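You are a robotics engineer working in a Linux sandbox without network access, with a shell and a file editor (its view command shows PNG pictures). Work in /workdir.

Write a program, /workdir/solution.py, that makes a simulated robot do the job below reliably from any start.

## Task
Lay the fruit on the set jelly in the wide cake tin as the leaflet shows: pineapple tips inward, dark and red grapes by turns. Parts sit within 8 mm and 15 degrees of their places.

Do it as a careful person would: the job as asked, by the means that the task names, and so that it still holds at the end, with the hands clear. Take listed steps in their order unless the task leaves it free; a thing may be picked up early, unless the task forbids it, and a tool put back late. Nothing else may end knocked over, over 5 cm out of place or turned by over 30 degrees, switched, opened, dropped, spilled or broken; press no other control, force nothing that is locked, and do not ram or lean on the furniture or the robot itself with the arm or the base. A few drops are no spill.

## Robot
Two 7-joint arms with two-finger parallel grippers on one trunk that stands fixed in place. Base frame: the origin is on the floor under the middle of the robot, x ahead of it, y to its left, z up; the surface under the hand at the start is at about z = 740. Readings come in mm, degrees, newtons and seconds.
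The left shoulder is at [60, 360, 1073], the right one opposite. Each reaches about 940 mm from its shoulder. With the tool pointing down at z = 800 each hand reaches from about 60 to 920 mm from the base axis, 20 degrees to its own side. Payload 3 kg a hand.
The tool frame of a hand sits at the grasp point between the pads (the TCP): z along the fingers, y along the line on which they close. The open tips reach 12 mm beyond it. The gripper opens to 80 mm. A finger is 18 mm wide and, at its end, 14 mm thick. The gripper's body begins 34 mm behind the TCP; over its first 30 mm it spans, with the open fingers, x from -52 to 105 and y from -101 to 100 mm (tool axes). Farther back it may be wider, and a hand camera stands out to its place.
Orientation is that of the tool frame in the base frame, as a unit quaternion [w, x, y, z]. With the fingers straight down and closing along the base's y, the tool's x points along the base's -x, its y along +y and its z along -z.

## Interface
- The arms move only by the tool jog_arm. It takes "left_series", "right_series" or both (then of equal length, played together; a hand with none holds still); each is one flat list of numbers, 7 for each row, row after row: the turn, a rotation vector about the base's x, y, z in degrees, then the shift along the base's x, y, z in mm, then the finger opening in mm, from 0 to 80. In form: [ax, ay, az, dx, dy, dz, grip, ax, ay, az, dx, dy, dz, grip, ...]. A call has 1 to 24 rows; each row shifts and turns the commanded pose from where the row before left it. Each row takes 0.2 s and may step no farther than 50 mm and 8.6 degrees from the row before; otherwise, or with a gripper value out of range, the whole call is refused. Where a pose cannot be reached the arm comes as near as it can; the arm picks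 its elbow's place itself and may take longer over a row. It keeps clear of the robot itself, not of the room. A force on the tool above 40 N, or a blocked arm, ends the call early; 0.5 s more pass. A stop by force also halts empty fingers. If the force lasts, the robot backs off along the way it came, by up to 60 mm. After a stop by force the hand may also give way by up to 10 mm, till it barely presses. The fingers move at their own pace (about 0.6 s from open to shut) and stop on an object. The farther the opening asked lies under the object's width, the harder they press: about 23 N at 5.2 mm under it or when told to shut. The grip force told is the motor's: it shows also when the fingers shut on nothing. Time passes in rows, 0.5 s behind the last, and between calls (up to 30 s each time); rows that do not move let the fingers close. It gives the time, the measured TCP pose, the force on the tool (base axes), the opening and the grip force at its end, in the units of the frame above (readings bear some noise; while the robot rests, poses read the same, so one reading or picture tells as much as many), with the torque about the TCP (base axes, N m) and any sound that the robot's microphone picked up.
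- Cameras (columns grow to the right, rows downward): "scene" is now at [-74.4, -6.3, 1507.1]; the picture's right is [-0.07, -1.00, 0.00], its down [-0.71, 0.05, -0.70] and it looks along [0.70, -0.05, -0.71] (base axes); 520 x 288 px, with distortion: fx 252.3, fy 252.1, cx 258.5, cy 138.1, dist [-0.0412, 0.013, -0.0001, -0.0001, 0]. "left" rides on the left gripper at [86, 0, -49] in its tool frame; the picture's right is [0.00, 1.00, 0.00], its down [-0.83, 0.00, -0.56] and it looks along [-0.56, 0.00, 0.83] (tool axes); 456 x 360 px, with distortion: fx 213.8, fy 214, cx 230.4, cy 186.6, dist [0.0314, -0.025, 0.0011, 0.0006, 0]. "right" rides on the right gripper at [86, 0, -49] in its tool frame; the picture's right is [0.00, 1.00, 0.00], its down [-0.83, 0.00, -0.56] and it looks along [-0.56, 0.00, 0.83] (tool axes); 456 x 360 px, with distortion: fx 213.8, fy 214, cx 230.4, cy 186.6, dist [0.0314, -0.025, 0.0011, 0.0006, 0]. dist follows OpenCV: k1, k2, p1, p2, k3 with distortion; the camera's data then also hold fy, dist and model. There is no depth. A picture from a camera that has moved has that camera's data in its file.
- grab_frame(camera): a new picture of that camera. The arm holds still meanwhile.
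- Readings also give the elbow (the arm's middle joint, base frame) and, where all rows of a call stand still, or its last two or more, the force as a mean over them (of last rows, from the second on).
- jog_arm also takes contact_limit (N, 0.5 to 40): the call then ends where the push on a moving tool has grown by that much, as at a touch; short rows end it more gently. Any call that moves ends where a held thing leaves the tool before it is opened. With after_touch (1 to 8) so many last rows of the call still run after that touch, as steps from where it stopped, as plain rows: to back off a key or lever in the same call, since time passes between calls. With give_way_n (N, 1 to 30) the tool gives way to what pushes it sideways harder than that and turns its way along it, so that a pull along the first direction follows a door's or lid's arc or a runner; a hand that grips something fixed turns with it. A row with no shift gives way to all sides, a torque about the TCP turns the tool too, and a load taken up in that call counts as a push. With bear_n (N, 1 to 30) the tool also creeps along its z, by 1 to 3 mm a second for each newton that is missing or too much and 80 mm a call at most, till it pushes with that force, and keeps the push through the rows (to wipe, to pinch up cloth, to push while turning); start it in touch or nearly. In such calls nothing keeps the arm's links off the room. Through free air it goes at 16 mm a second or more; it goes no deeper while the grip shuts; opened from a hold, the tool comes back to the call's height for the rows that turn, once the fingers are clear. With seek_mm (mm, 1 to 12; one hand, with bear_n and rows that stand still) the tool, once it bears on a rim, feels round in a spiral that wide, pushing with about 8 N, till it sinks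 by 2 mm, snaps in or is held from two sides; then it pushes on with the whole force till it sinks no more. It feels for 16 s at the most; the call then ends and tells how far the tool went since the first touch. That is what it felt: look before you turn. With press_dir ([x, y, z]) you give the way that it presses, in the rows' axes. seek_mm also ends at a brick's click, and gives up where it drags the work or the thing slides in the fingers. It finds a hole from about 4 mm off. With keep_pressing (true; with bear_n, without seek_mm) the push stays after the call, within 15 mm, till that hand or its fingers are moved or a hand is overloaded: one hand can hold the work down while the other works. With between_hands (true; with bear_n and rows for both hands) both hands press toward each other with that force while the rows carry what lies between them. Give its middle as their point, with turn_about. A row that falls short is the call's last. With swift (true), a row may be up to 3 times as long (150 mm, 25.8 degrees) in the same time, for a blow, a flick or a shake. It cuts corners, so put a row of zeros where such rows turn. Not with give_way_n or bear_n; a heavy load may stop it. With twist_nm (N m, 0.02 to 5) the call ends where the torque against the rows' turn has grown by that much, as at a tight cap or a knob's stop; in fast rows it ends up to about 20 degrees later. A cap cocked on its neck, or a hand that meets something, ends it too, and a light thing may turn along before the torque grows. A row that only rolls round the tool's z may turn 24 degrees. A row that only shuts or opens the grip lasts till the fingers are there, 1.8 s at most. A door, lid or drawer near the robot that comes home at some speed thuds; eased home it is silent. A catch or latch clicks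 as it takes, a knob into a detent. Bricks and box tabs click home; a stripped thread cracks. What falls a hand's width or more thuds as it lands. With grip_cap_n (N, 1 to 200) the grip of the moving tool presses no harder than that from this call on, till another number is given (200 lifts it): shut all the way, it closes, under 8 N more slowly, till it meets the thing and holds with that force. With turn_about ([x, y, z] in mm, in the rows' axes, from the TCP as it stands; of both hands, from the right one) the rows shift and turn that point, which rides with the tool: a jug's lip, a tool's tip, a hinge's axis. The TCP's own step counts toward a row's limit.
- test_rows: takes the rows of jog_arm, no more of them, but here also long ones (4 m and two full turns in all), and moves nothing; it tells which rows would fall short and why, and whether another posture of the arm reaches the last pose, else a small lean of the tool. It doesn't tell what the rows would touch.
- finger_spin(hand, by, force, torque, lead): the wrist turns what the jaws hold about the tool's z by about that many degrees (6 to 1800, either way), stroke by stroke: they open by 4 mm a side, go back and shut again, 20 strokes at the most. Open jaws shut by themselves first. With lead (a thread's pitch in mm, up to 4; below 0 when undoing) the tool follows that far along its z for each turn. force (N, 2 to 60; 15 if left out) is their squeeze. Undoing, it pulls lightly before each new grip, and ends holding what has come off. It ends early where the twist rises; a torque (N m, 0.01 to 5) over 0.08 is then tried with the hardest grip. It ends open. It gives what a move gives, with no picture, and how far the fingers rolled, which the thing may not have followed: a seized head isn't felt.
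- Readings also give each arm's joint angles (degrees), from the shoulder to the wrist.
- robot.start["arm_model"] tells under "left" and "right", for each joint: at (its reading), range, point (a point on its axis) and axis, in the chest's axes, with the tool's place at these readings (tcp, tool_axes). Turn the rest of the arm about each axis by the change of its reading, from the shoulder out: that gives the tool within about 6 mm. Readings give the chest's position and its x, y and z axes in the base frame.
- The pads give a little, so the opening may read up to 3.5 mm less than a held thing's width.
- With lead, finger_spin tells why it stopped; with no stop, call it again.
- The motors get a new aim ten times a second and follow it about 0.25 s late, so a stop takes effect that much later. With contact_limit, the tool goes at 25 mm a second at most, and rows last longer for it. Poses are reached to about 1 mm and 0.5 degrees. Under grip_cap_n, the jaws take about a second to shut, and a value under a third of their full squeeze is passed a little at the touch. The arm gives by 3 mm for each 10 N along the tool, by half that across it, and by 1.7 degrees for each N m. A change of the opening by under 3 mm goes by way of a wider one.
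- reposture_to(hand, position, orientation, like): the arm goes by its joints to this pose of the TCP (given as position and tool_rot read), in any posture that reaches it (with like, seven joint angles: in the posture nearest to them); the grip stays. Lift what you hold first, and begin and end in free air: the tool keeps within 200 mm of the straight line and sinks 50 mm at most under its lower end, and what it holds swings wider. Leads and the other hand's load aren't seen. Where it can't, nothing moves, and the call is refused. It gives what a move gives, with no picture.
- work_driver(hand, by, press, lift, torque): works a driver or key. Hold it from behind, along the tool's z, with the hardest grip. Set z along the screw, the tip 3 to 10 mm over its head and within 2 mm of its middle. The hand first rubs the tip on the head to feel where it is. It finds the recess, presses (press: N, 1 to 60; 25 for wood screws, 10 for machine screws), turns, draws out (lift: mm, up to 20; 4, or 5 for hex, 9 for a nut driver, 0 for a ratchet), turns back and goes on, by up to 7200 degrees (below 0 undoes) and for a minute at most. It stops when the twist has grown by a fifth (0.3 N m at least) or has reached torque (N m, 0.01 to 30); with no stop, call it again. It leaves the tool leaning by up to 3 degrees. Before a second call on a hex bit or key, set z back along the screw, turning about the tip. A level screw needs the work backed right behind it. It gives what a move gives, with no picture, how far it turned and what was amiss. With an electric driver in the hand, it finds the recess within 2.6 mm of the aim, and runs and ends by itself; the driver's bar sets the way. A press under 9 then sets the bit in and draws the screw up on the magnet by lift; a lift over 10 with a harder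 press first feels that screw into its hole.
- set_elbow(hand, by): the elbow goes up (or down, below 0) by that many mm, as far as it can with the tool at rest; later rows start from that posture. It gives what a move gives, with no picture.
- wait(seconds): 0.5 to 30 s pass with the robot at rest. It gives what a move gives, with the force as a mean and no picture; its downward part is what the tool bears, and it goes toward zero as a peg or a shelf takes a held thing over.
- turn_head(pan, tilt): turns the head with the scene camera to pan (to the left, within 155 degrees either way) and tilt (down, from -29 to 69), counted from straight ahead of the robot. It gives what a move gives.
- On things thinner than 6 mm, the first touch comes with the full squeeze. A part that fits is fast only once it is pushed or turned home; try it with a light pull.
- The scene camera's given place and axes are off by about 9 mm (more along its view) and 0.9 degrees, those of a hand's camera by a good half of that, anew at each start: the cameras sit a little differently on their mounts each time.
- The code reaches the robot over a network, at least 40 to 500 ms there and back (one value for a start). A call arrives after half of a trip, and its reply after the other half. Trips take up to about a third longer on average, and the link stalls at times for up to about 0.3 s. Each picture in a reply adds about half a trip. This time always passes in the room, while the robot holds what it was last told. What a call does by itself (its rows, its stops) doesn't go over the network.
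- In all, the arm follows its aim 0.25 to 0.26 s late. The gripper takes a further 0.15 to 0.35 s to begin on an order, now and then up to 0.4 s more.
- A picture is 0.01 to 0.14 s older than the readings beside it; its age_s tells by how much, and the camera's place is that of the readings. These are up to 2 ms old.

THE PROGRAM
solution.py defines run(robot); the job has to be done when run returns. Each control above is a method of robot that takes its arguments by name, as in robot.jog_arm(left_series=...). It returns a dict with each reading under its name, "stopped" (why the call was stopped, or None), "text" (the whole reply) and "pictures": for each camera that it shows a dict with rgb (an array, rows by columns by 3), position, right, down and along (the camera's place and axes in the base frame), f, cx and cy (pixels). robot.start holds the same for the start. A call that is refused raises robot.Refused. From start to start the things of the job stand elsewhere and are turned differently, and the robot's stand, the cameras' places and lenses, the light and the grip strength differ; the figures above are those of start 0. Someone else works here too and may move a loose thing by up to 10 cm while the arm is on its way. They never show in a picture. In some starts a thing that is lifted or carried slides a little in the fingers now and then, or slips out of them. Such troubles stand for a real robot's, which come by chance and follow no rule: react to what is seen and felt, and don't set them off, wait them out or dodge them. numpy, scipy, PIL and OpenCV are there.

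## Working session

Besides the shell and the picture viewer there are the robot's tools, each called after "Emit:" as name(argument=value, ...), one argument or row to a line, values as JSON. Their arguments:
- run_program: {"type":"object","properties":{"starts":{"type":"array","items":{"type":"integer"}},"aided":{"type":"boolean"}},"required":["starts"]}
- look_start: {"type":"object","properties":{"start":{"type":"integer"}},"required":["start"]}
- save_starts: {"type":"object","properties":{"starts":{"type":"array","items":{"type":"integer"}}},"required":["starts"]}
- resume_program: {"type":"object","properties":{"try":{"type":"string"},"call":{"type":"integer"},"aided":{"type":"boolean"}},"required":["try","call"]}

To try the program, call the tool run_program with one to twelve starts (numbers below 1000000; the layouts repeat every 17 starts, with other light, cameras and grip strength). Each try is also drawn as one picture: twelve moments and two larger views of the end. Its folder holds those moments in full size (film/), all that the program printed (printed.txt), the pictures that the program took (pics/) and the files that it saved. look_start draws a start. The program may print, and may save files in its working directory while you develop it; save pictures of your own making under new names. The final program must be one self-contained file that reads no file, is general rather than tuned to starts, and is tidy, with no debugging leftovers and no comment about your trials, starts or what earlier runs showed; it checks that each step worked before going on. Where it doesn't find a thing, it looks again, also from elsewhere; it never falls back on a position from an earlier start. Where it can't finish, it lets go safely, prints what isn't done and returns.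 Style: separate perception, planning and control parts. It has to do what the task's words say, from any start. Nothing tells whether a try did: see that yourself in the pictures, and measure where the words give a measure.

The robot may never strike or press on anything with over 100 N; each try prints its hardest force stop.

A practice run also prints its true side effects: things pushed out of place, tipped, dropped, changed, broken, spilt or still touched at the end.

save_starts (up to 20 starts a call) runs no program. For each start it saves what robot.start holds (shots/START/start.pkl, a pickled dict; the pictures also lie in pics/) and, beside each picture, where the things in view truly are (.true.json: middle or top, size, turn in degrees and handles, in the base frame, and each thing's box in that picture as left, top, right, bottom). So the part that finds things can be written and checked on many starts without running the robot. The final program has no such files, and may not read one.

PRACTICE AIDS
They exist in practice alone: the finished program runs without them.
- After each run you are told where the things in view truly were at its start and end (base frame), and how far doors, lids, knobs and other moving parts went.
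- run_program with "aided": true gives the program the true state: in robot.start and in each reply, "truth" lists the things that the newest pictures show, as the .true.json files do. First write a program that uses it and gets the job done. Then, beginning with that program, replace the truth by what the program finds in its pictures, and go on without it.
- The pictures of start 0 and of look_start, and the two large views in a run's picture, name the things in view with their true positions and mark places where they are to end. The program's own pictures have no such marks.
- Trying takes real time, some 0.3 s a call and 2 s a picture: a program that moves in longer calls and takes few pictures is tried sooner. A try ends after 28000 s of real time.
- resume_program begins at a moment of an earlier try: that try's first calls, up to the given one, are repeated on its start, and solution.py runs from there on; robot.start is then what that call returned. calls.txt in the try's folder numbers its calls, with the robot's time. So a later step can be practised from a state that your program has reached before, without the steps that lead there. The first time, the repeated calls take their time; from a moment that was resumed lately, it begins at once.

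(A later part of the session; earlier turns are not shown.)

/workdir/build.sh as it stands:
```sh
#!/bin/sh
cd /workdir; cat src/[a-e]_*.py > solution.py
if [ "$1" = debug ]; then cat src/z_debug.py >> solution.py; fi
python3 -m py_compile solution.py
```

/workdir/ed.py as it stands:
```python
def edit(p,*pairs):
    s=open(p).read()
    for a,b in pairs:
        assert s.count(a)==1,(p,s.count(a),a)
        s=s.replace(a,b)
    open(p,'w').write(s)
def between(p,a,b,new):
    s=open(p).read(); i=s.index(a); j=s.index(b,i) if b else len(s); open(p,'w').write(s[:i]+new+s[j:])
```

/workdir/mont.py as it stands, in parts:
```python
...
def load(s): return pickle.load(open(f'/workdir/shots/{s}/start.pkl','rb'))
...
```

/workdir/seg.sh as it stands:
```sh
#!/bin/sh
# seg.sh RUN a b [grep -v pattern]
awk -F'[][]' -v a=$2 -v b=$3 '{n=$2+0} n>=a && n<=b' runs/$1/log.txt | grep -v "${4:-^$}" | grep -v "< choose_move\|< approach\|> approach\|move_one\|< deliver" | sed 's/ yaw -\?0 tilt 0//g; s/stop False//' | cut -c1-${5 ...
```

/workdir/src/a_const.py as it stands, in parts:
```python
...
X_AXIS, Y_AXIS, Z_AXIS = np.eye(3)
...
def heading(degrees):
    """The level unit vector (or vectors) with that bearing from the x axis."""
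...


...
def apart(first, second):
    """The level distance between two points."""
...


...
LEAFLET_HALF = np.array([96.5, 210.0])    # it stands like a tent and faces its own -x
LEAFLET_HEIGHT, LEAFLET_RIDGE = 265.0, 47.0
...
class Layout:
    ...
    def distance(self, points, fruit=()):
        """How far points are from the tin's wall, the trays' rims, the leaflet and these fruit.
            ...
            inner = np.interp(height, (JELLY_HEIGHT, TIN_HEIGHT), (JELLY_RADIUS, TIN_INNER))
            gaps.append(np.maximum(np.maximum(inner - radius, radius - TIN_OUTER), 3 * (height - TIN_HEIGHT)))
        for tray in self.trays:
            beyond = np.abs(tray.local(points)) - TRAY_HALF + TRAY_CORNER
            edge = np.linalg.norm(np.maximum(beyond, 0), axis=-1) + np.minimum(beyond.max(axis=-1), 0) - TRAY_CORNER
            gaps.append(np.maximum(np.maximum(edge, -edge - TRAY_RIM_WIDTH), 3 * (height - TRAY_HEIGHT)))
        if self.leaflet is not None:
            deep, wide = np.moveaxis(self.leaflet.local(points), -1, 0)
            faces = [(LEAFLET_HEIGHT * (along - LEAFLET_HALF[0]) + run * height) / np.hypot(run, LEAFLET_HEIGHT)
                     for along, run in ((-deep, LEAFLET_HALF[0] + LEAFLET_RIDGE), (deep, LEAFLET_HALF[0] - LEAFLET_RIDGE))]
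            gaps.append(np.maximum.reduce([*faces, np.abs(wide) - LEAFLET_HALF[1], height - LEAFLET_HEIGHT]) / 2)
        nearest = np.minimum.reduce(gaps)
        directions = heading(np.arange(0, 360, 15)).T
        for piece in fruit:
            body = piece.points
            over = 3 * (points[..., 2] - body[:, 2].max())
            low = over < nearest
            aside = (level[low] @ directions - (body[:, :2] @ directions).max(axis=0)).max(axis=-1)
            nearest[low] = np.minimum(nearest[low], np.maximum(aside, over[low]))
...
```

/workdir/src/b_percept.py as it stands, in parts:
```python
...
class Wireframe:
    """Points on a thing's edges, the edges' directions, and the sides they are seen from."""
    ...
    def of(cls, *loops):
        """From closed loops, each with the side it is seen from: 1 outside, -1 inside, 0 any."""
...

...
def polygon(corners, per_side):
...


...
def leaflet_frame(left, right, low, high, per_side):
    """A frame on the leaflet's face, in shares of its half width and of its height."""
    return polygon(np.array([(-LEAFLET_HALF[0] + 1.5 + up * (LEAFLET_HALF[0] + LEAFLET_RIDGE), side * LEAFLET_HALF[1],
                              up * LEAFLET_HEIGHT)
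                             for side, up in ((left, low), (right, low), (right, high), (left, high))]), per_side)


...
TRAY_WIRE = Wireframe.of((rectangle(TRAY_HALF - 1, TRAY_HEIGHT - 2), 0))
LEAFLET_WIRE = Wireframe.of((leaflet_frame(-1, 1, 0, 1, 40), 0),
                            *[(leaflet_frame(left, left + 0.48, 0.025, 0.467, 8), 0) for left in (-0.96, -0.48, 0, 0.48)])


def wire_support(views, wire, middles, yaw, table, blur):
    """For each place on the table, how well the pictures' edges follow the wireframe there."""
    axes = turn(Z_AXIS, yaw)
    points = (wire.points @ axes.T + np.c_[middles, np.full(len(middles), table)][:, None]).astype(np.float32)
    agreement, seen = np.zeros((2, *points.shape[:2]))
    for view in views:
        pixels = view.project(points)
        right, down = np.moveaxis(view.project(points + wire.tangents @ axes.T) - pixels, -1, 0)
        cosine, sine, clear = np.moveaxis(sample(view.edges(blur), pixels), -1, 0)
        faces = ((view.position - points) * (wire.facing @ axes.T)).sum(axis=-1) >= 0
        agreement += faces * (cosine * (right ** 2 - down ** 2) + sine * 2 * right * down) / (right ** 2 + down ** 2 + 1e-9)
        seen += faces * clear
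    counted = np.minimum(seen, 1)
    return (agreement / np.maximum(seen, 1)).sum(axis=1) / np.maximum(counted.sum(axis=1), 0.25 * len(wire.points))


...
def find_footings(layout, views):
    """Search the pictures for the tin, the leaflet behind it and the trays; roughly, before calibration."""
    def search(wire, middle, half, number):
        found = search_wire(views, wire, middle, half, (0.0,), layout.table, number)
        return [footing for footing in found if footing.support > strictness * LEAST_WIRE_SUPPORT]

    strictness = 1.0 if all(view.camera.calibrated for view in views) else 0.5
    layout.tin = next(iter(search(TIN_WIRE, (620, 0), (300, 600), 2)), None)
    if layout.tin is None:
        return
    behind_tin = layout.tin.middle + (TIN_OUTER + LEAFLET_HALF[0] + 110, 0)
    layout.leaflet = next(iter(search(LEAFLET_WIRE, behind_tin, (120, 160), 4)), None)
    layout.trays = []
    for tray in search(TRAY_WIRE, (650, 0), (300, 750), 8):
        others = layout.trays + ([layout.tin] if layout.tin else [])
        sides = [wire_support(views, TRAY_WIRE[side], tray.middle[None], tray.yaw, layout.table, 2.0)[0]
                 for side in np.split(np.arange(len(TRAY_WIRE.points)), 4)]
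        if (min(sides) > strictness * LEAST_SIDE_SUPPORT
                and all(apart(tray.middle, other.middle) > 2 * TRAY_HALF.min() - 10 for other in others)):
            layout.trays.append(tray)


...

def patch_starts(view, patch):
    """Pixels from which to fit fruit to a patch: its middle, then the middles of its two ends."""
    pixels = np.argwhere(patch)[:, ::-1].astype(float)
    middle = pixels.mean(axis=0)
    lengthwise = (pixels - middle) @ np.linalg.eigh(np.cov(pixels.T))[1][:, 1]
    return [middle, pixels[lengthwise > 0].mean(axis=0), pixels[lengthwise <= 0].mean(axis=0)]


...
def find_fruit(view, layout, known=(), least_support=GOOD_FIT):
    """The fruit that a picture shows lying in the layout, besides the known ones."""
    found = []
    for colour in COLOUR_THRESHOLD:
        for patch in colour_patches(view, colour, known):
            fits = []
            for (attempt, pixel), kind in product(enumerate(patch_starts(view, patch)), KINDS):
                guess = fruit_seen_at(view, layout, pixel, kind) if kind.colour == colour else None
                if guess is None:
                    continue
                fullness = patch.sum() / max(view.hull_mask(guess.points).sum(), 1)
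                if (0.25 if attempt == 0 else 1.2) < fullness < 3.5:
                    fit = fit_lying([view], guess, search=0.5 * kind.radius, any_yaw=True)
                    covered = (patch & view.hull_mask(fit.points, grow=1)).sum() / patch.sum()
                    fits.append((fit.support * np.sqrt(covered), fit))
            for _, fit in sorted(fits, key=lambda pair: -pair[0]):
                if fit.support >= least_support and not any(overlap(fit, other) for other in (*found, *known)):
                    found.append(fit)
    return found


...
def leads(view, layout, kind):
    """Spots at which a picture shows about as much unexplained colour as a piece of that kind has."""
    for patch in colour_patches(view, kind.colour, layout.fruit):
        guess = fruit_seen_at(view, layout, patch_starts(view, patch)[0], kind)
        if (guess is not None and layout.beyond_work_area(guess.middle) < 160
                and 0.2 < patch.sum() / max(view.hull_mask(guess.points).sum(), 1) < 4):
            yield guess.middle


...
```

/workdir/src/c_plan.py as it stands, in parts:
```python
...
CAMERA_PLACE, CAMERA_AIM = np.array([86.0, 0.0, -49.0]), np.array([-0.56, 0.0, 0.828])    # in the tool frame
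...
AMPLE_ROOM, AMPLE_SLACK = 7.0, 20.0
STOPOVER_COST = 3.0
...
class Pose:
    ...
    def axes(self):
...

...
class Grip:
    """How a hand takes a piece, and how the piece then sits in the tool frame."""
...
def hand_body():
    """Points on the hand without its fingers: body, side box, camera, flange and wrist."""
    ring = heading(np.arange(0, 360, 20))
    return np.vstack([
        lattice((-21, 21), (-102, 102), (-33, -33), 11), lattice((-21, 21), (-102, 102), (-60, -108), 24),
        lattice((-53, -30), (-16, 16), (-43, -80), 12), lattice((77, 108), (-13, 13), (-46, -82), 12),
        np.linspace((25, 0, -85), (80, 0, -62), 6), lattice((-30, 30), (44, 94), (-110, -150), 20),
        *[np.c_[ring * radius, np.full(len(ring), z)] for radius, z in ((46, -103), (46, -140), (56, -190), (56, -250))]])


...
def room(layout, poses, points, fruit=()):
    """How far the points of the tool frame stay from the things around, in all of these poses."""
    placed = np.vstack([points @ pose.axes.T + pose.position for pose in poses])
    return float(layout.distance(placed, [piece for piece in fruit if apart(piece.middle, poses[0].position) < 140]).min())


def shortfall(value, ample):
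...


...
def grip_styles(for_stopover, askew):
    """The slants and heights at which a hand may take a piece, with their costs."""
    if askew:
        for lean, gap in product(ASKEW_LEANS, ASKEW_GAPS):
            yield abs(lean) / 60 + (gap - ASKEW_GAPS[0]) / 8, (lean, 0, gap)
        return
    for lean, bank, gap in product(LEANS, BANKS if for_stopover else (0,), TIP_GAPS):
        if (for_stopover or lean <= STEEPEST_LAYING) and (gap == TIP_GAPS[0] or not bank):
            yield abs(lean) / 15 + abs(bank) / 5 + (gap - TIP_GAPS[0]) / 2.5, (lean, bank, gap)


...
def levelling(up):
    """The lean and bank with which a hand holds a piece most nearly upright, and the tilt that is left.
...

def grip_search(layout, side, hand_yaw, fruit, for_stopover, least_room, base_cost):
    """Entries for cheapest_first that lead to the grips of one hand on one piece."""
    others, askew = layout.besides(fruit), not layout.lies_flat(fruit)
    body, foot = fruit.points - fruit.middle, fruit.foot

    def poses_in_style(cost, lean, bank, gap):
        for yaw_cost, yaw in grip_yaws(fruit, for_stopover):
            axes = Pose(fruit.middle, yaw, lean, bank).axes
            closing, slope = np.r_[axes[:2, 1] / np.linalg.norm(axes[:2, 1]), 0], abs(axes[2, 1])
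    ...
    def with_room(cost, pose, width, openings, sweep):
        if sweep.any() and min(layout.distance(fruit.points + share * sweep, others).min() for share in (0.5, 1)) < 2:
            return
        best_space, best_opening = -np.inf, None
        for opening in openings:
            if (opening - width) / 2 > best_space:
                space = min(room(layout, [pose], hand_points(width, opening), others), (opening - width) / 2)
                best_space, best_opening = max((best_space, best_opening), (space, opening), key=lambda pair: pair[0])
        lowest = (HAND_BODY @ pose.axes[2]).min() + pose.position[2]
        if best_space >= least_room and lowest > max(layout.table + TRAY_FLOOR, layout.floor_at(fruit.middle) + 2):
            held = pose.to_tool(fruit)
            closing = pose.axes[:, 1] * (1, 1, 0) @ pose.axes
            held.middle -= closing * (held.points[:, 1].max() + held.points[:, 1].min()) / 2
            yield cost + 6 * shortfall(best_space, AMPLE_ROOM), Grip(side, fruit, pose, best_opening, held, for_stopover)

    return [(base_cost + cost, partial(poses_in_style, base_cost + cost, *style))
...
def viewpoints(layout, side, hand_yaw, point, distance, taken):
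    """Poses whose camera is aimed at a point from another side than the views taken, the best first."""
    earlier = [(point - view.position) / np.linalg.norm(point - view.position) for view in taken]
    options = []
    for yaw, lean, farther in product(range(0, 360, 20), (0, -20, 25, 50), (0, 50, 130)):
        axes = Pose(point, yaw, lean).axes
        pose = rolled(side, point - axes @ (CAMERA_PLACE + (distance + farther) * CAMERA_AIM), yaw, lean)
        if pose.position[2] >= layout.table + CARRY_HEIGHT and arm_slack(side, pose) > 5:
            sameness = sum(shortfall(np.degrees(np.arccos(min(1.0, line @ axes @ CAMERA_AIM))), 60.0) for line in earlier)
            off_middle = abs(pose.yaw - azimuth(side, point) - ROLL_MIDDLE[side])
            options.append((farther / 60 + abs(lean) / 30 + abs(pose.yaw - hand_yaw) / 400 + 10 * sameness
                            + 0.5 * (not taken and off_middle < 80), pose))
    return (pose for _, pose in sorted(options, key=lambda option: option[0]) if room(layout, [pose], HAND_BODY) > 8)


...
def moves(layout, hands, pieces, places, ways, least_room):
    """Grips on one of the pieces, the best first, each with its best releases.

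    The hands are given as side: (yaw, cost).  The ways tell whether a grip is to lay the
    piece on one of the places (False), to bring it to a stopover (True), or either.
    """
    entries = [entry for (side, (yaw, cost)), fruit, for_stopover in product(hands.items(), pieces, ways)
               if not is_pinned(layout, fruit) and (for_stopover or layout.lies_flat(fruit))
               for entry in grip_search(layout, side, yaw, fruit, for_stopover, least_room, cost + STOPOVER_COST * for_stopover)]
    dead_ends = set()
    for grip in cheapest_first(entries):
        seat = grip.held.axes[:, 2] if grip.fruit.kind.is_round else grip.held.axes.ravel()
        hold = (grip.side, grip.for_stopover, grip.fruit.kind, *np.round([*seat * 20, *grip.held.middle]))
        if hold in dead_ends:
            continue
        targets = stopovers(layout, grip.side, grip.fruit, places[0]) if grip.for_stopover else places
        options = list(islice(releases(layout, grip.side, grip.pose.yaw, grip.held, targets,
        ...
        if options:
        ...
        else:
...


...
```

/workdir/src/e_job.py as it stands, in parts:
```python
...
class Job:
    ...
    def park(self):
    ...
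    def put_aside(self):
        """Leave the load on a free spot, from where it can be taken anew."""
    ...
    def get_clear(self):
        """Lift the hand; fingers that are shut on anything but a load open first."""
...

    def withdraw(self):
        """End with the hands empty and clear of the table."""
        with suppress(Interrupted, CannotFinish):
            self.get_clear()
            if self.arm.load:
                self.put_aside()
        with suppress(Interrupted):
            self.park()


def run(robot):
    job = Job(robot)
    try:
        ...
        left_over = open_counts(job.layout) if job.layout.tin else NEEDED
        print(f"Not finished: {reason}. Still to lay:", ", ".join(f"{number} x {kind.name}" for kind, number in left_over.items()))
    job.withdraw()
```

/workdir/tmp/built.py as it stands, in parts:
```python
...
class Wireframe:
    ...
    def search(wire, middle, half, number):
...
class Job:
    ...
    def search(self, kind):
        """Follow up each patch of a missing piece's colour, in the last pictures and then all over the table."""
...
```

```bash
cd /workdir && ./seg.sh 025_start64 332 348; echo; ./seg.sh 025_start67 217 224;  ./seg.sh 025_start67 309 316
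```

```text
[ 332   513.7]    TRUTH wide cake tin (699.0, 195.0, 759.0) -85.0 0
[ 332   513.7]    TRUTH kiwi round (636.0, 160.0, 762.0) -78.0 0
[ 332   513.7]    TRUTH kiwi round (760.0, 230.0, 762.0) 81.0 0
[ 332   513.7]    confirm True kiwi[761.3, 230.4, 761.8] s0.00 -> kiwi[760.9, 231.4, 761.8] s0.83
[ 332   513.7] LAID kiwi[760.9, 231.4, 761.8] s0.83 want Place([761.8, 231.4, 755.8] 30) misfit 0.11
[ 335   518.0]    jog left 15 [790.6, -64.8, 829.7] w 57.2 F [-0.3, 0.2, -0.8] 
[ 336   518.0]    confirm True kiwi[791.0, -65.2, 749.8] s0.86 -> kiwi[791.0, -65.2, 749.8] s0.86
[ 336   518.0]    confirm True red[783.3, -141.7, 751.8] s0.94 -> red[783.3, -141.7, 751.8] s0.94
[ 338   518.0] > take Grip(left kiwi[791.0, -65.2, 749.8] s0.86 P[791.0, -65.2, 761.1] y-190 l30 b0 open 57.0 )
[ 339   522.3]    jog left 6 [791.7, -65.1, 760.2] w 57.2 F [-0.3, -0.4, 0.7] 
[ 340   526.1]    jog left 4 [791.8, -65.1, 760.3] w 40.9 F [-0.2, 0.4, 0.3] 
[ 341   527.5]    jog left 4 [792.2, -63.5, 832.0] w 40.9 F [0.4, 0.2, 0.2] 
[ 341   527.5] > deliver Release(Place([761.8, 159.4, 755.8] -30) P[761.8, 159.4, 773.1] y-90 l30 b-0 open 45.0) False
[ 342   531.1]    jog left 15 [762.1, 158.3, 827.9] w 40.9 F [-0.4, 0.4, -0.3] 
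[ 343   531.1]    TRUTH kiwi round (762.0, 157.0, 818.0) 90.0 0
[ 343   531.1] > set_down Release(Place([761.8, 159.4, 755.8] -30) P[761.8, 159.4, 773.1] y-90 l30 b-0 open 45.0)
[ 344   535.3]    jog left 13 [761.5, 159.9, 772.5] w 40.9 F [0.4, -1.1, 0.9] STOP stopped in row 10 (left hand): touch
[ 345   537.7]    jog left 4 [761.8, 160.0, 772.3] w 43.8 F [-0.4, 0.1, 0.5] 
[ 345   537.7] < set_down kiwi[761.5, 160.0, 761.8] yaw 100 tilt 0 s0.00
[ 346   539.8]    jog left 4 [763.3, 159.3, 829.9] w 45.0 F [0.4, 0.1, -0.8] 
[ 347   539.8]    TRUTH wide cake tin (703.0, 194.0, 759.0) -84.0 0
[ 347   539.8]    TRUTH pineapple wedge (626.0, 193.0, 763.0) -178.0 180
[ 347   539.8]    TRUTH kiwi round (639.0, 158.0, 762.0) -78.0 0
[ 347   539.8]    TRUTH pineapple wedge (666.0, 128.0, 763.0) -120.0 0
[ 347   539.8]    TRUTH kiwi round (763.0, 229.0, 762.0) 82.0 0
[ 347   539.8]    TRUTH pineapple wedge (742.0, 130.0, 763.0) -62.0 0
[ 347   539.8]    TRUTH kiwi round (641.0, 230.0, 762.0) 178.0 0
[ 347   539.8]    TRUTH pineapple wedge (739.0, 260.0, 763.0) 60.0 0
[ 347   539.8]    TRUTH kiwi round (702.0, 123.0, 762.0) 121.0 0
[ 347   539.8]    TRUTH pineapple wedge (666.0, 260.0, 763.0) 121.0 180
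[ 347   539.8]    TRUTH pineapple wedge (777.0, 195.0, 763.0) -1.0 0
[ 347   539.8]    TRUTH kiwi round (763.0, 158.0, 762.0) 90.0 0
[ 347   539.8]    TRUTH hulled strawberry (702.0, 194.0, 775.0) 58.0 0
[ 347   539.8]    has_moved
[ 347   539.8] ! deliver the tin may have been moved
[ 347   539.8] > study [763.3, 159.3, 829.9]

[ 218   353.6]    jog left 6 [679.7, -61.3, 830.5] w 57.1 F [0.0, 0.2, 0.5] 
[ 219   353.6]    confirm True kiwi[678.2, -61.7, 749.5] s0.92 -> kiwi[678.2, -61.7, 749.5] s0.92
[ 221   353.6] > take Grip(left kiwi[678.2, -61.7, 749.5] s0.92 P[678.2, -61.7, 758.0] y60 l0 b0 open 57.0 )
[ 222   357.8]    jog left 6 [677.5, -61.3, 768.6] w 57.1 F [-0.3, -0.2, 0.6] STOP stopped in row 3 (left hand): touch
[ 222   357.8] ! take the fingers met something on their way down
[ 223   359.2]    jog left 4 [677.3, -60.6, 829.2] w 57.1 F [-1.4, -1.0, 0.3] 
[ 223   359.2] > study [677.5, -61.3, 768.6]
[ 224   363.2]    jog left 17 [350.5, 449.0, 1000.3] w 57.1 F [0.9, 0.0, 1.3] 
[ 309   495.8]    jog left 4 [693.2, 185.3, 828.8] w 45.5 F [0.0, 0.6, -0.3] 
[ 310   495.8]    TRUTH pineapple wedge (666.0, 82.0, 763.0) -59.0 0
[ 310   495.8]    TRUTH kiwi round (564.0, 114.0, 762.0) -53.0 0
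[ 310   495.8]    TRUTH pineapple wedge (704.0, 146.0, 763.0) -1.0 0
[ 310   495.8]    TRUTH kiwi round (693.0, 186.0, 762.0) 79.0 0
[ 310   495.8]    TRUTH pineapple wedge (666.0, 213.0, 763.0) 61.0 0
[ 310   495.8]    TRUTH kiwi round (693.0, 110.0, 762.0) 86.0 0
[ 310   495.8]    TRUTH pineapple wedge (557.0, 147.0, 763.0) -178.0 0
[ 310   495.8]    TRUTH pineapple wedge (590.0, 213.0, 763.0) 118.0 0
[ 310   495.8]    TRUTH kiwi round (628.0, 75.0, 762.0) -120.0 0
[ 310   495.8]    confirm True kiwi[693.2, 184.3, 761.5] yaw -20 tilt 0 s0.00 -> kiwi[694.0, 186.0, 761.5] yaw -20 tilt 0 s0.89
[ 310   495.8] LAID kiwi[694.0, 186.0, 761.5] yaw -20 tilt 0 s0.89 want Place([690.8, 182.3, 755.5] 30) misfit 0.61
[ 312   495.8] > take Grip(left kiwi[694.0, 186.0, 761.5] yaw -20 tilt 0 s0.89 P[694.0, 186.0, 779.3] y-20 l30 b0 open 45.0 )
[ 313   500.4]    jog left 12 [694.4, 185.4, 829.8] w 45.5 F [0.0, 0.6, -0.4] 
[ 314   503.7]    jog left 6 [694.9, 186.6, 782.7] w 45.5 F [0.3, 0.1, 0.6] STOP stopped in row 6 (left hand): touch
[ 314   503.7] ! take the fingers met something on their way down
[ 315   504.9]    jog left 3 [693.1, 186.2, 829.2] w 45.5 F [-0.4, 0.1, 0.1] 
[ 315   504.9] > study [694.9, 186.6, 782.7]
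```

```bash
cd /workdir && ./seg.sh 025_start67 225 234 " jog " 140 | head -5; echo; ./seg.sh 025_start59 384 386 "" 170; python3 - <<'E'
import pickle
s,t=pickle.load(open('/workdir/runs/025_start59/tape.pkl','rb'))
r=t[385][2]; print(r['left_joint angles'], r['left_elbow'])
E
echo; ./seg.sh 025_start51 254 266 " jog .*w \(79\|80\)" 130 | head -9; echo; ./seg.sh 025_start51 399 404 "" 150;  ./seg.sh 025_start51 416 428 " jog .*w \(79\|80\)" 130 | head -9
```

```text
[ 228   368.3]    TRUTH kiwi round (627.0, -39.0, 750.0) 99.0 0
[ 234   376.8] REVIEW 3 [677.5, -61.3, 751.5] tin Footing([628.4, 146.3] 0.0 s0.27) cpu 0.3
[ 234   376.8]       kiwi[628.8, -39.7, 749.5] s0.92

[ 385   679.6] > take Grip(left dark[368.6, 370.6, 748.0] s0.98 P[368.6, 370.6, 754.5] y-190 l0 b0 open 37.0 )
[ 386   682.1]    jog left 6 [367.8, 369.3, 818.8] w 36.9 F [-0.2, -0.5, -0.1] STOP stopped in row 2 (left hand): the arm was blocked (arm near the robot's body)
[ 386   682.1] ! take the fingers met something on their way down
[-101.2, 9.1, 87.6, 169.3, -39.7, 13.9, -164.9] [131.2, 427.4, 1384.9]

[ 254   406.1]    jog left 6 [586.1, -211.9, 757.1] w 57.4 F [0.6, 0.1, 0.0] 
[ 255   412.9]    jog left 4 [585.8, -211.8, 756.7] w 14.0 F [0.0, -0.5, 0.3] 
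[ 255   412.9] ! take the fingers did not get the kiwi round
[ 256   414.3]    jog left 4 [585.8, -211.8, 756.7] w 21.9 F [0.6, 0.0, 0.8] 
[ 257   415.7]    jog left 4 [586.3, -212.6, 828.4] w 21.9 F [-0.2, 0.2, 0.3] 
[ 257   415.7] > study [585.8, -211.8, 756.7]
[ 258   421.1]    jog left 24 [363.5, 400.8, 986.9] w 21.9 F [-0.8, -0.2, 0.7] 
[ 259   422.3]    jog left 3 [346.2, 449.5, 1001.7] w 21.9 F [0.2, -0.4, 0.6] 
[ 263   426.7]    TRUTH kiwi round (511.0, -203.0, 746.0) -130.0 0

[ 399   645.2]    confirm True dark[839.3, 265.5, 751.9] s0.91 -> dark[839.2, 265.8, 751.9] s0.98
[ 399   645.2]    confirm True dark[880.6, 278.6, 751.9] s0.75 -> dark[880.1, 278.8, 751.9] s0.98
[ 401   645.2] > take Grip(left dark[839.2, 265.8, 751.9] s0.98 P[839.2, 265.8, 766.3] y-190 l10 b0 open 37.0 )
[ 402   649.9]    jog left 6 [839.5, 266.7, 767.1] w 37.1 F [-0.1, 0.7, -0.5] 
[ 403   653.9]    jog left 4 [839.5, 266.9, 767.2] w 16.0 F [0.9, -0.2, 0.3] STOP stopped in row 3 (left hand): the held thing left the tool
[ 404   655.3]    jog left 4 [838.7, 266.8, 830.4] w 16.0 F [0.3, -0.9, 0.0] 
[ 404   655.3] > deliver Release(Place([574.7, 135.6, 767.9] 150) P[574.7, 135.6, 790.3] y-190 l10 b-0 open 33.0) False
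[ 416   667.6] > take Grip(left dark[880.1, 278.8, 751.9] s0.98 P[880.1, 278.8, 767.2] y-190 l20 b0 open 37.0 )
[ 417   672.0]    jog left 6 [879.4, 279.4, 768.7] w 37.0 F [0.8, -0.2, -0.3] 
[ 418   675.4]    jog left 4 [880.0, 279.3, 770.4] w 12.6 F [-0.3, 0.3, 3.0] 
[ 418   675.4] ! take the fingers did not get the dark grape half
[ 419   677.0]    jog left 4 [879.2, 279.7, 768.4] w 20.7 F [0.0, 0.2, 0.4] 
[ 420   678.4]    jog left 4 [879.2, 279.6, 828.0] w 20.7 F [-0.6, 0.6, -0.3] 
[ 420   678.4] > study [880.0, 279.3, 770.4]
[ 423   680.0]    TRUTH dark grape half (882.0, 279.0, 752.0) 66.0 0
```

```bash
cd /workdir && cat > finalerr.py <<'E'
"""final estimate vs truth, relative to the tin"""
import sys,glob,pickle,re,numpy as np,collections
E=collections.defaultdict(list); M=collections.defaultdict(list); T_=collections.defaultdict(list)
spec={'stra':(0,[0]),'pine':(75,range(30,360,60)),'kiwi':(72,range(0,360,60)),'dark':(72,(0,120,240)),'red':(72,(60,180,300))}
for pat in sys.argv[1:]:
  for d in sorted(glob.glob(f'/workdir/runs/{pat}*/log.txt')):
    log=open(d).read().splitlines(); tru={}
    m=re.search(r'tin Footing\(\[([-\d.]+), ([-\d.]+)',[l for l in log if 'END table' in l][0]); c=np.array([float(m[1]),float(m[2])])
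    s,tape=pickle.load(open(d.replace('log.txt','tape.pkl'),'rb'))
    fr=[r for n,k,r in tape if n=='grab_frame' and isinstance(r,dict) and r.get('truth')]
    if not fr: continue
    T=[t for r in fr[-3:] for t in r['truth']]; tc=np.array([t for t in T if t['name'].startswith('wide')][-1]['centre'][:2])
    E['tin'].append(np.linalg.norm(tc-c))
    for l in log:
        m=re.search(r'END (\w+)\[([-\d.]+), ([-\d.]+)',l)
        if not m: continue
        k=m[1][:4]; p=np.array([float(m[2]),float(m[3])])-c; r,bs=spec[k]
        W=[r*np.array([np.cos(np.radians(b-90)),np.sin(np.radians(b-90))]) for b in bs]
        M[k].append(min(np.linalg.norm(p-w) for w in W))
        q=[np.array(t['centre'][:2])-tc for t in T if t['name'].startswith(k if k!='stra' else 'hull') and np.linalg.norm(np.array(t['centre'][:2])-tc-p)<12]
        if q: E[k].append(np.linalg.norm(q[-1]-p)); T_[k].append(min(np.linalg.norm(q[-1]-w) for w in W))
for k in E: print(k,'meas err n',len(E[k]),np.round(np.percentile(E[k],[50,90,100]),1),end=' '); print('| est misfit',np.round(np.percentile(M[k],[50,90,99,100]),1),'| true',np.round(np.percentile(T_[k],[50,90,99,100]),1)) if k!='tin' else print()
print('stra est',np.round(np.percentile(M['stra'],[50,90,100]),1))
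E
python3 finalerr.py 021 023 025
```

```text
tin meas err n 21 [0.8 1.1 1.5] 
pine meas err n 126 [0.8 1.3 1.8] | est misfit [1.3 2.6 4.2 4.6] | true [1.4 2.6 4.1 5.4]
kiwi meas err n 126 [0.6 1.  1.4] | est misfit [1.3 2.7 3.9 4.6] | true [1.4 3.1 4.7 5. ]
dark meas err n 42 [0.6 0.9 1.2] | est misfit [1.3 2.6 3.1 3.2] | true [1.5 2.8 3.2 3.3]
red meas err n 21 [0.4 0.9 1.1] | est misfit [1.1 2.  2.5 2.6] | true [1.2 2.2 2.5 2.6]
stra est [0.9 2.1 3. ]
```

```bash
cd /workdir && cat > /tmp/e.py <<'E'
from ed import *
edit('src/c_plan.py',
('''            if askew:
                yaw_cost += (levelling(fruit.axes[:, 2] @ axes)[2] + 60 * abs(fruit.axes[:, 2] @ closing)) / 20
''','''            if askew:
                yaw_cost += righting_cost(fruit, axes, closing)
'''),
('''def grip_search(layout, side''','''def righting_cost(fruit, axes, closing):
    """How ill a grip with these axes serves to set a piece upright.

    A slice on its edge that is gripped at a slant to its faces only turns between the fingers.
    """
    facing = abs(fruit.axes[:, 2] @ closing)
    turns_away = fruit.kind.is_slice and fruit.tilt > 60 and 0.25 < facing < 0.97
    return levelling(fruit.axes[:, 2] @ axes)[2] / 20 + 3 * facing + 6 * turns_away


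def grip_search(layout, side'''))
between('src/e_job.py','    def withdraw(self):','def run(robot):','''    def withdraw(self):
        """End with the hands empty and clear of the table."""
        for _ in range(4):
            with suppress(Interrupted, CannotFinish):
                self.get_clear()
                if self.arm.load:
                    self.put_aside()
                self.park()
                return


''')
edit('src/e_job.py',
('''        print(f"Not finished: {reason}. Still to lay:", ", ".join(f"{number} x {kind.name}" for kind, number in left_over.items()))
    job.withdraw()''','''        listed = ", ".join(f"{number} x {kind.name}" for kind, number in left_over.items())
        print(f"Not finished: {reason}. Still to lay: {listed or 'nothing'}.")
    finally:
        job.withdraw()'''))
E
PYTHONPATH=. python3 /tmp/e.py && tail -32 src/e_job.py && ./build.sh && awk 'length>120{print FILENAME": "FNR": "length}' src/[a-e]*.py && python3 - <<'E'
import re,ast
s=open('/workdir/solution.py').read(); t=ast.parse(s)
names=set()
for n in ast.walk(t):
    if isinstance(n,(ast.FunctionDef,ast.ClassDef)): names.add(n.name)
for n in t.body:
    if isinstance(n,ast.Assign):
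        for x in ast.walk(n.targets[0]):
            if isinstance(x,ast.Name): names.add(x.id)
    if isinstance(n,(ast.Import,ast.ImportFrom)):
        for a in n.names: names.add(a.asname or a.name)
print([n for n in names if len(re.findall(r'\b'+n+r'\b',s))<2])
for f in ast.walk(t):
    if isinstance(f,ast.FunctionDef):
        st={x.id for x in ast.walk(f) if isinstance(x,ast.Name) and isinstance(x.ctx,ast.Store)}|{a.arg for a in f.args.args}
        ld={x.id for x in ast.walk(f) if isinstance(x,ast.Name) and isinstance(x.ctx,ast.Load)}
        if st-ld-{'_','self'}: print(f.name,st-ld-{'_','self'})
E
```

```text
                    self.study(trouble_spot)
                    trouble_spot = None
                elif not self.act():
                    return
            except Interrupted as reason:
                print(f"Looking again: {reason}.")
                trouble_spot = self.arm.pose.position if trouble_spot is None else trouble_spot
        raise CannotFinish("too many tries were needed")

    def withdraw(self):
        """End with the hands empty and clear of the table."""
        for _ in range(4):
            with suppress(Interrupted, CannotFinish):
                self.get_clear()
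                if self.arm.load:
                    self.put_aside()
                self.park()
                return


def run(robot):
    job = Job(robot)
    try:
        job.survey()
        job.lay_fruit()
        print("The fruit lies in the tin as the leaflet shows.")
    except (CannotFinish, Interrupted, robot.Refused) as reason:
        left_over = open_counts(job.layout) if job.layout.tin else NEEDED
        listed = ", ".join(f"{number} x {kind.name}" for kind, number in left_over.items())
        print(f"Not finished: {reason}. Still to lay: {listed or 'nothing'}.")
    finally:
        job.withdraw()
src/a_const.py: 217: 123
src/b_percept.py: 220: 122
src/b_percept.py: 233: 124
src/c_plan.py: 208: 122
src/c_plan.py: 229: 123
src/c_plan.py: 341: 121
src/c_plan.py: 451: 122
src/c_plan.py: 489: 129
['__getitem__']
patch_starts {'view'}
```

```bash
cd /workdir && cat > /tmp/e.py <<'E'
from ed import *
edit('src/a_const.py',
('''            faces = [(LEAFLET_HEIGHT * (along - LEAFLET_HALF[0]) + run * height) / np.hypot(run, LEAFLET_HEIGHT)
                     for along, run in ((-deep, LEAFLET_HALF[0] + LEAFLET_RIDGE), (deep, LEAFLET_HALF[0] - LEAFLET_RIDGE))]
''','''            faces = [(LEAFLET_HEIGHT * (way * deep - LEAFLET_HALF[0]) + run * height) / np.hypot(run, LEAFLET_HEIGHT)
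                     for way in (-1, 1) for run in [LEAFLET_HALF[0] - way * LEAFLET_RIDGE]]
'''))
edit('src/b_percept.py',
('''        agreement += faces * (cosine * (right ** 2 - down ** 2) + sine * 2 * right * down) / (right ** 2 + down ** 2 + 1e-9)
''','''        alike = (cosine * (right ** 2 - down ** 2) + sine * 2 * right * down) / (right ** 2 + down ** 2 + 1e-9)
        agreement += faces * alike
'''),
('''    return polygon(np.array([(-LEAFLET_HALF[0] + 1.5 + up * (LEAFLET_HALF[0] + LEAFLET_RIDGE), side * LEAFLET_HALF[1],
                              up * LEAFLET_HEIGHT)
                             for side, up in ((left, low), (right, low), (right, high), (left, high))]), per_side)
''','''    bottom = np.array([1.5 - LEAFLET_HALF[0], 0.0, 0.0])
    upward = np.array([LEAFLET_HALF[0] + LEAFLET_RIDGE, 0.0, LEAFLET_HEIGHT])
    return polygon(np.array([bottom + side * LEAFLET_HALF[1] * Y_AXIS + up * upward
                             for side, up in ((left, low), (right, low), (right, high), (left, high))]), per_side)
'''),
('''LEAFLET_WIRE = Wireframe.of((leaflet_frame(-1, 1, 0, 1, 40), 0),
                            *[(leaflet_frame(left, left + 0.48, 0.025, 0.467, 8), 0) for left in (-0.96, -0.48, 0, 0.48)])
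''','''LEAFLET_PANELS = [leaflet_frame(left, left + 0.48, 0.025, 0.467, 8) for left in (-0.96, -0.48, 0, 0.48)]
LEAFLET_WIRE = Wireframe.of(*[(frame, 0) for frame in (leaflet_frame(-1, 1, 0, 1, 40), *LEAFLET_PANELS)])
'''),
('def patch_starts(view, patch):','def patch_starts(patch):'),
('enumerate(patch_starts(view, patch))','enumerate(patch_starts(patch))'),
('patch_starts(view, patch)[0]','patch_starts(patch)[0]'),
('''        others = layout.trays + ([layout.tin] if layout.tin else [])
''','''        others = [layout.tin, *layout.trays]
'''))
edit('src/c_plan.py',
('''    ring = heading(np.arange(0, 360, 20))
    return np.vstack([
''','''    ring = heading(np.arange(0, 360, 20))
    wrist = ((46, -103), (46, -140), (56, -190), (56, -250))
    return np.vstack([
'''),
('''for radius, z in ((46, -103), (46, -140), (56, -190), (56, -250))]])''','''for radius, z in wrist]])'''),
('''    return float(layout.distance(placed, [piece for piece in fruit if apart(piece.middle, poses[0].position) < 140]).min())
''','''    near = [piece for piece in fruit if apart(piece.middle, poses[0].position) < 140]
    return float(layout.distance(placed, near).min())
'''),
('''            yield cost + 6 * shortfall(best_space, AMPLE_ROOM), Grip(side, fruit, pose, best_opening, held, for_stopover)
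''','''            grip = Grip(side, fruit, pose, best_opening, held, for_stopover)
            yield cost + 6 * shortfall(best_space, AMPLE_ROOM), grip
'''),
('''            sameness = sum(shortfall(np.degrees(np.arccos(min(1.0, line @ axes @ CAMERA_AIM))), 60.0) for line in earlier)
''','''            angles = [np.degrees(np.arccos(min(1.0, line @ axes @ CAMERA_AIM))) for line in earlier]
            sameness = sum(shortfall(angle, 60.0) for angle in angles)
'''),
('''               for entry in grip_search(layout, side, yaw, fruit, for_stopover, least_room, cost + STOPOVER_COST * for_stopover)]
''','''               for entry in grip_search(layout, side, yaw, fruit, for_stopover, least_room,
                                        cost + STOPOVER_COST * for_stopover)]
'''))
E
PYTHONPATH=. python3 /tmp/e.py && ./build.sh debug && awk 'length>120{print FILENAME": "FNR": "length}' src/[a-e]*.py; export OMP_NUM_THREADS=1; timeout 300 python3 t_plan.py 6 10 & timeout 400 python3 t_survey.py 3 2>&1 | tail -3; wait
```

```text
6 20 sL pL pL pL/10 pL/10 pL^21 pL*/51[0.9,10] pL kL kL kR kR kR^21 kR^21 dR dL dL rL rL rR t18
10 21 sL[2.1,96] pL pL pL pL/10 pL*o60 pL pL*/45o60 pL kL kL kL kL kL kR/-12 dL dL/30 dL/30[51.2,4] rL rR rL/-12 t18
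3 [-1.7 -0.2] table 739.1 2 [1, 6, 6, 3, 3] maxerr [4.1 0.9 5.9] tin [-0.8  0.7] [0.2 0.4] [] t37
```

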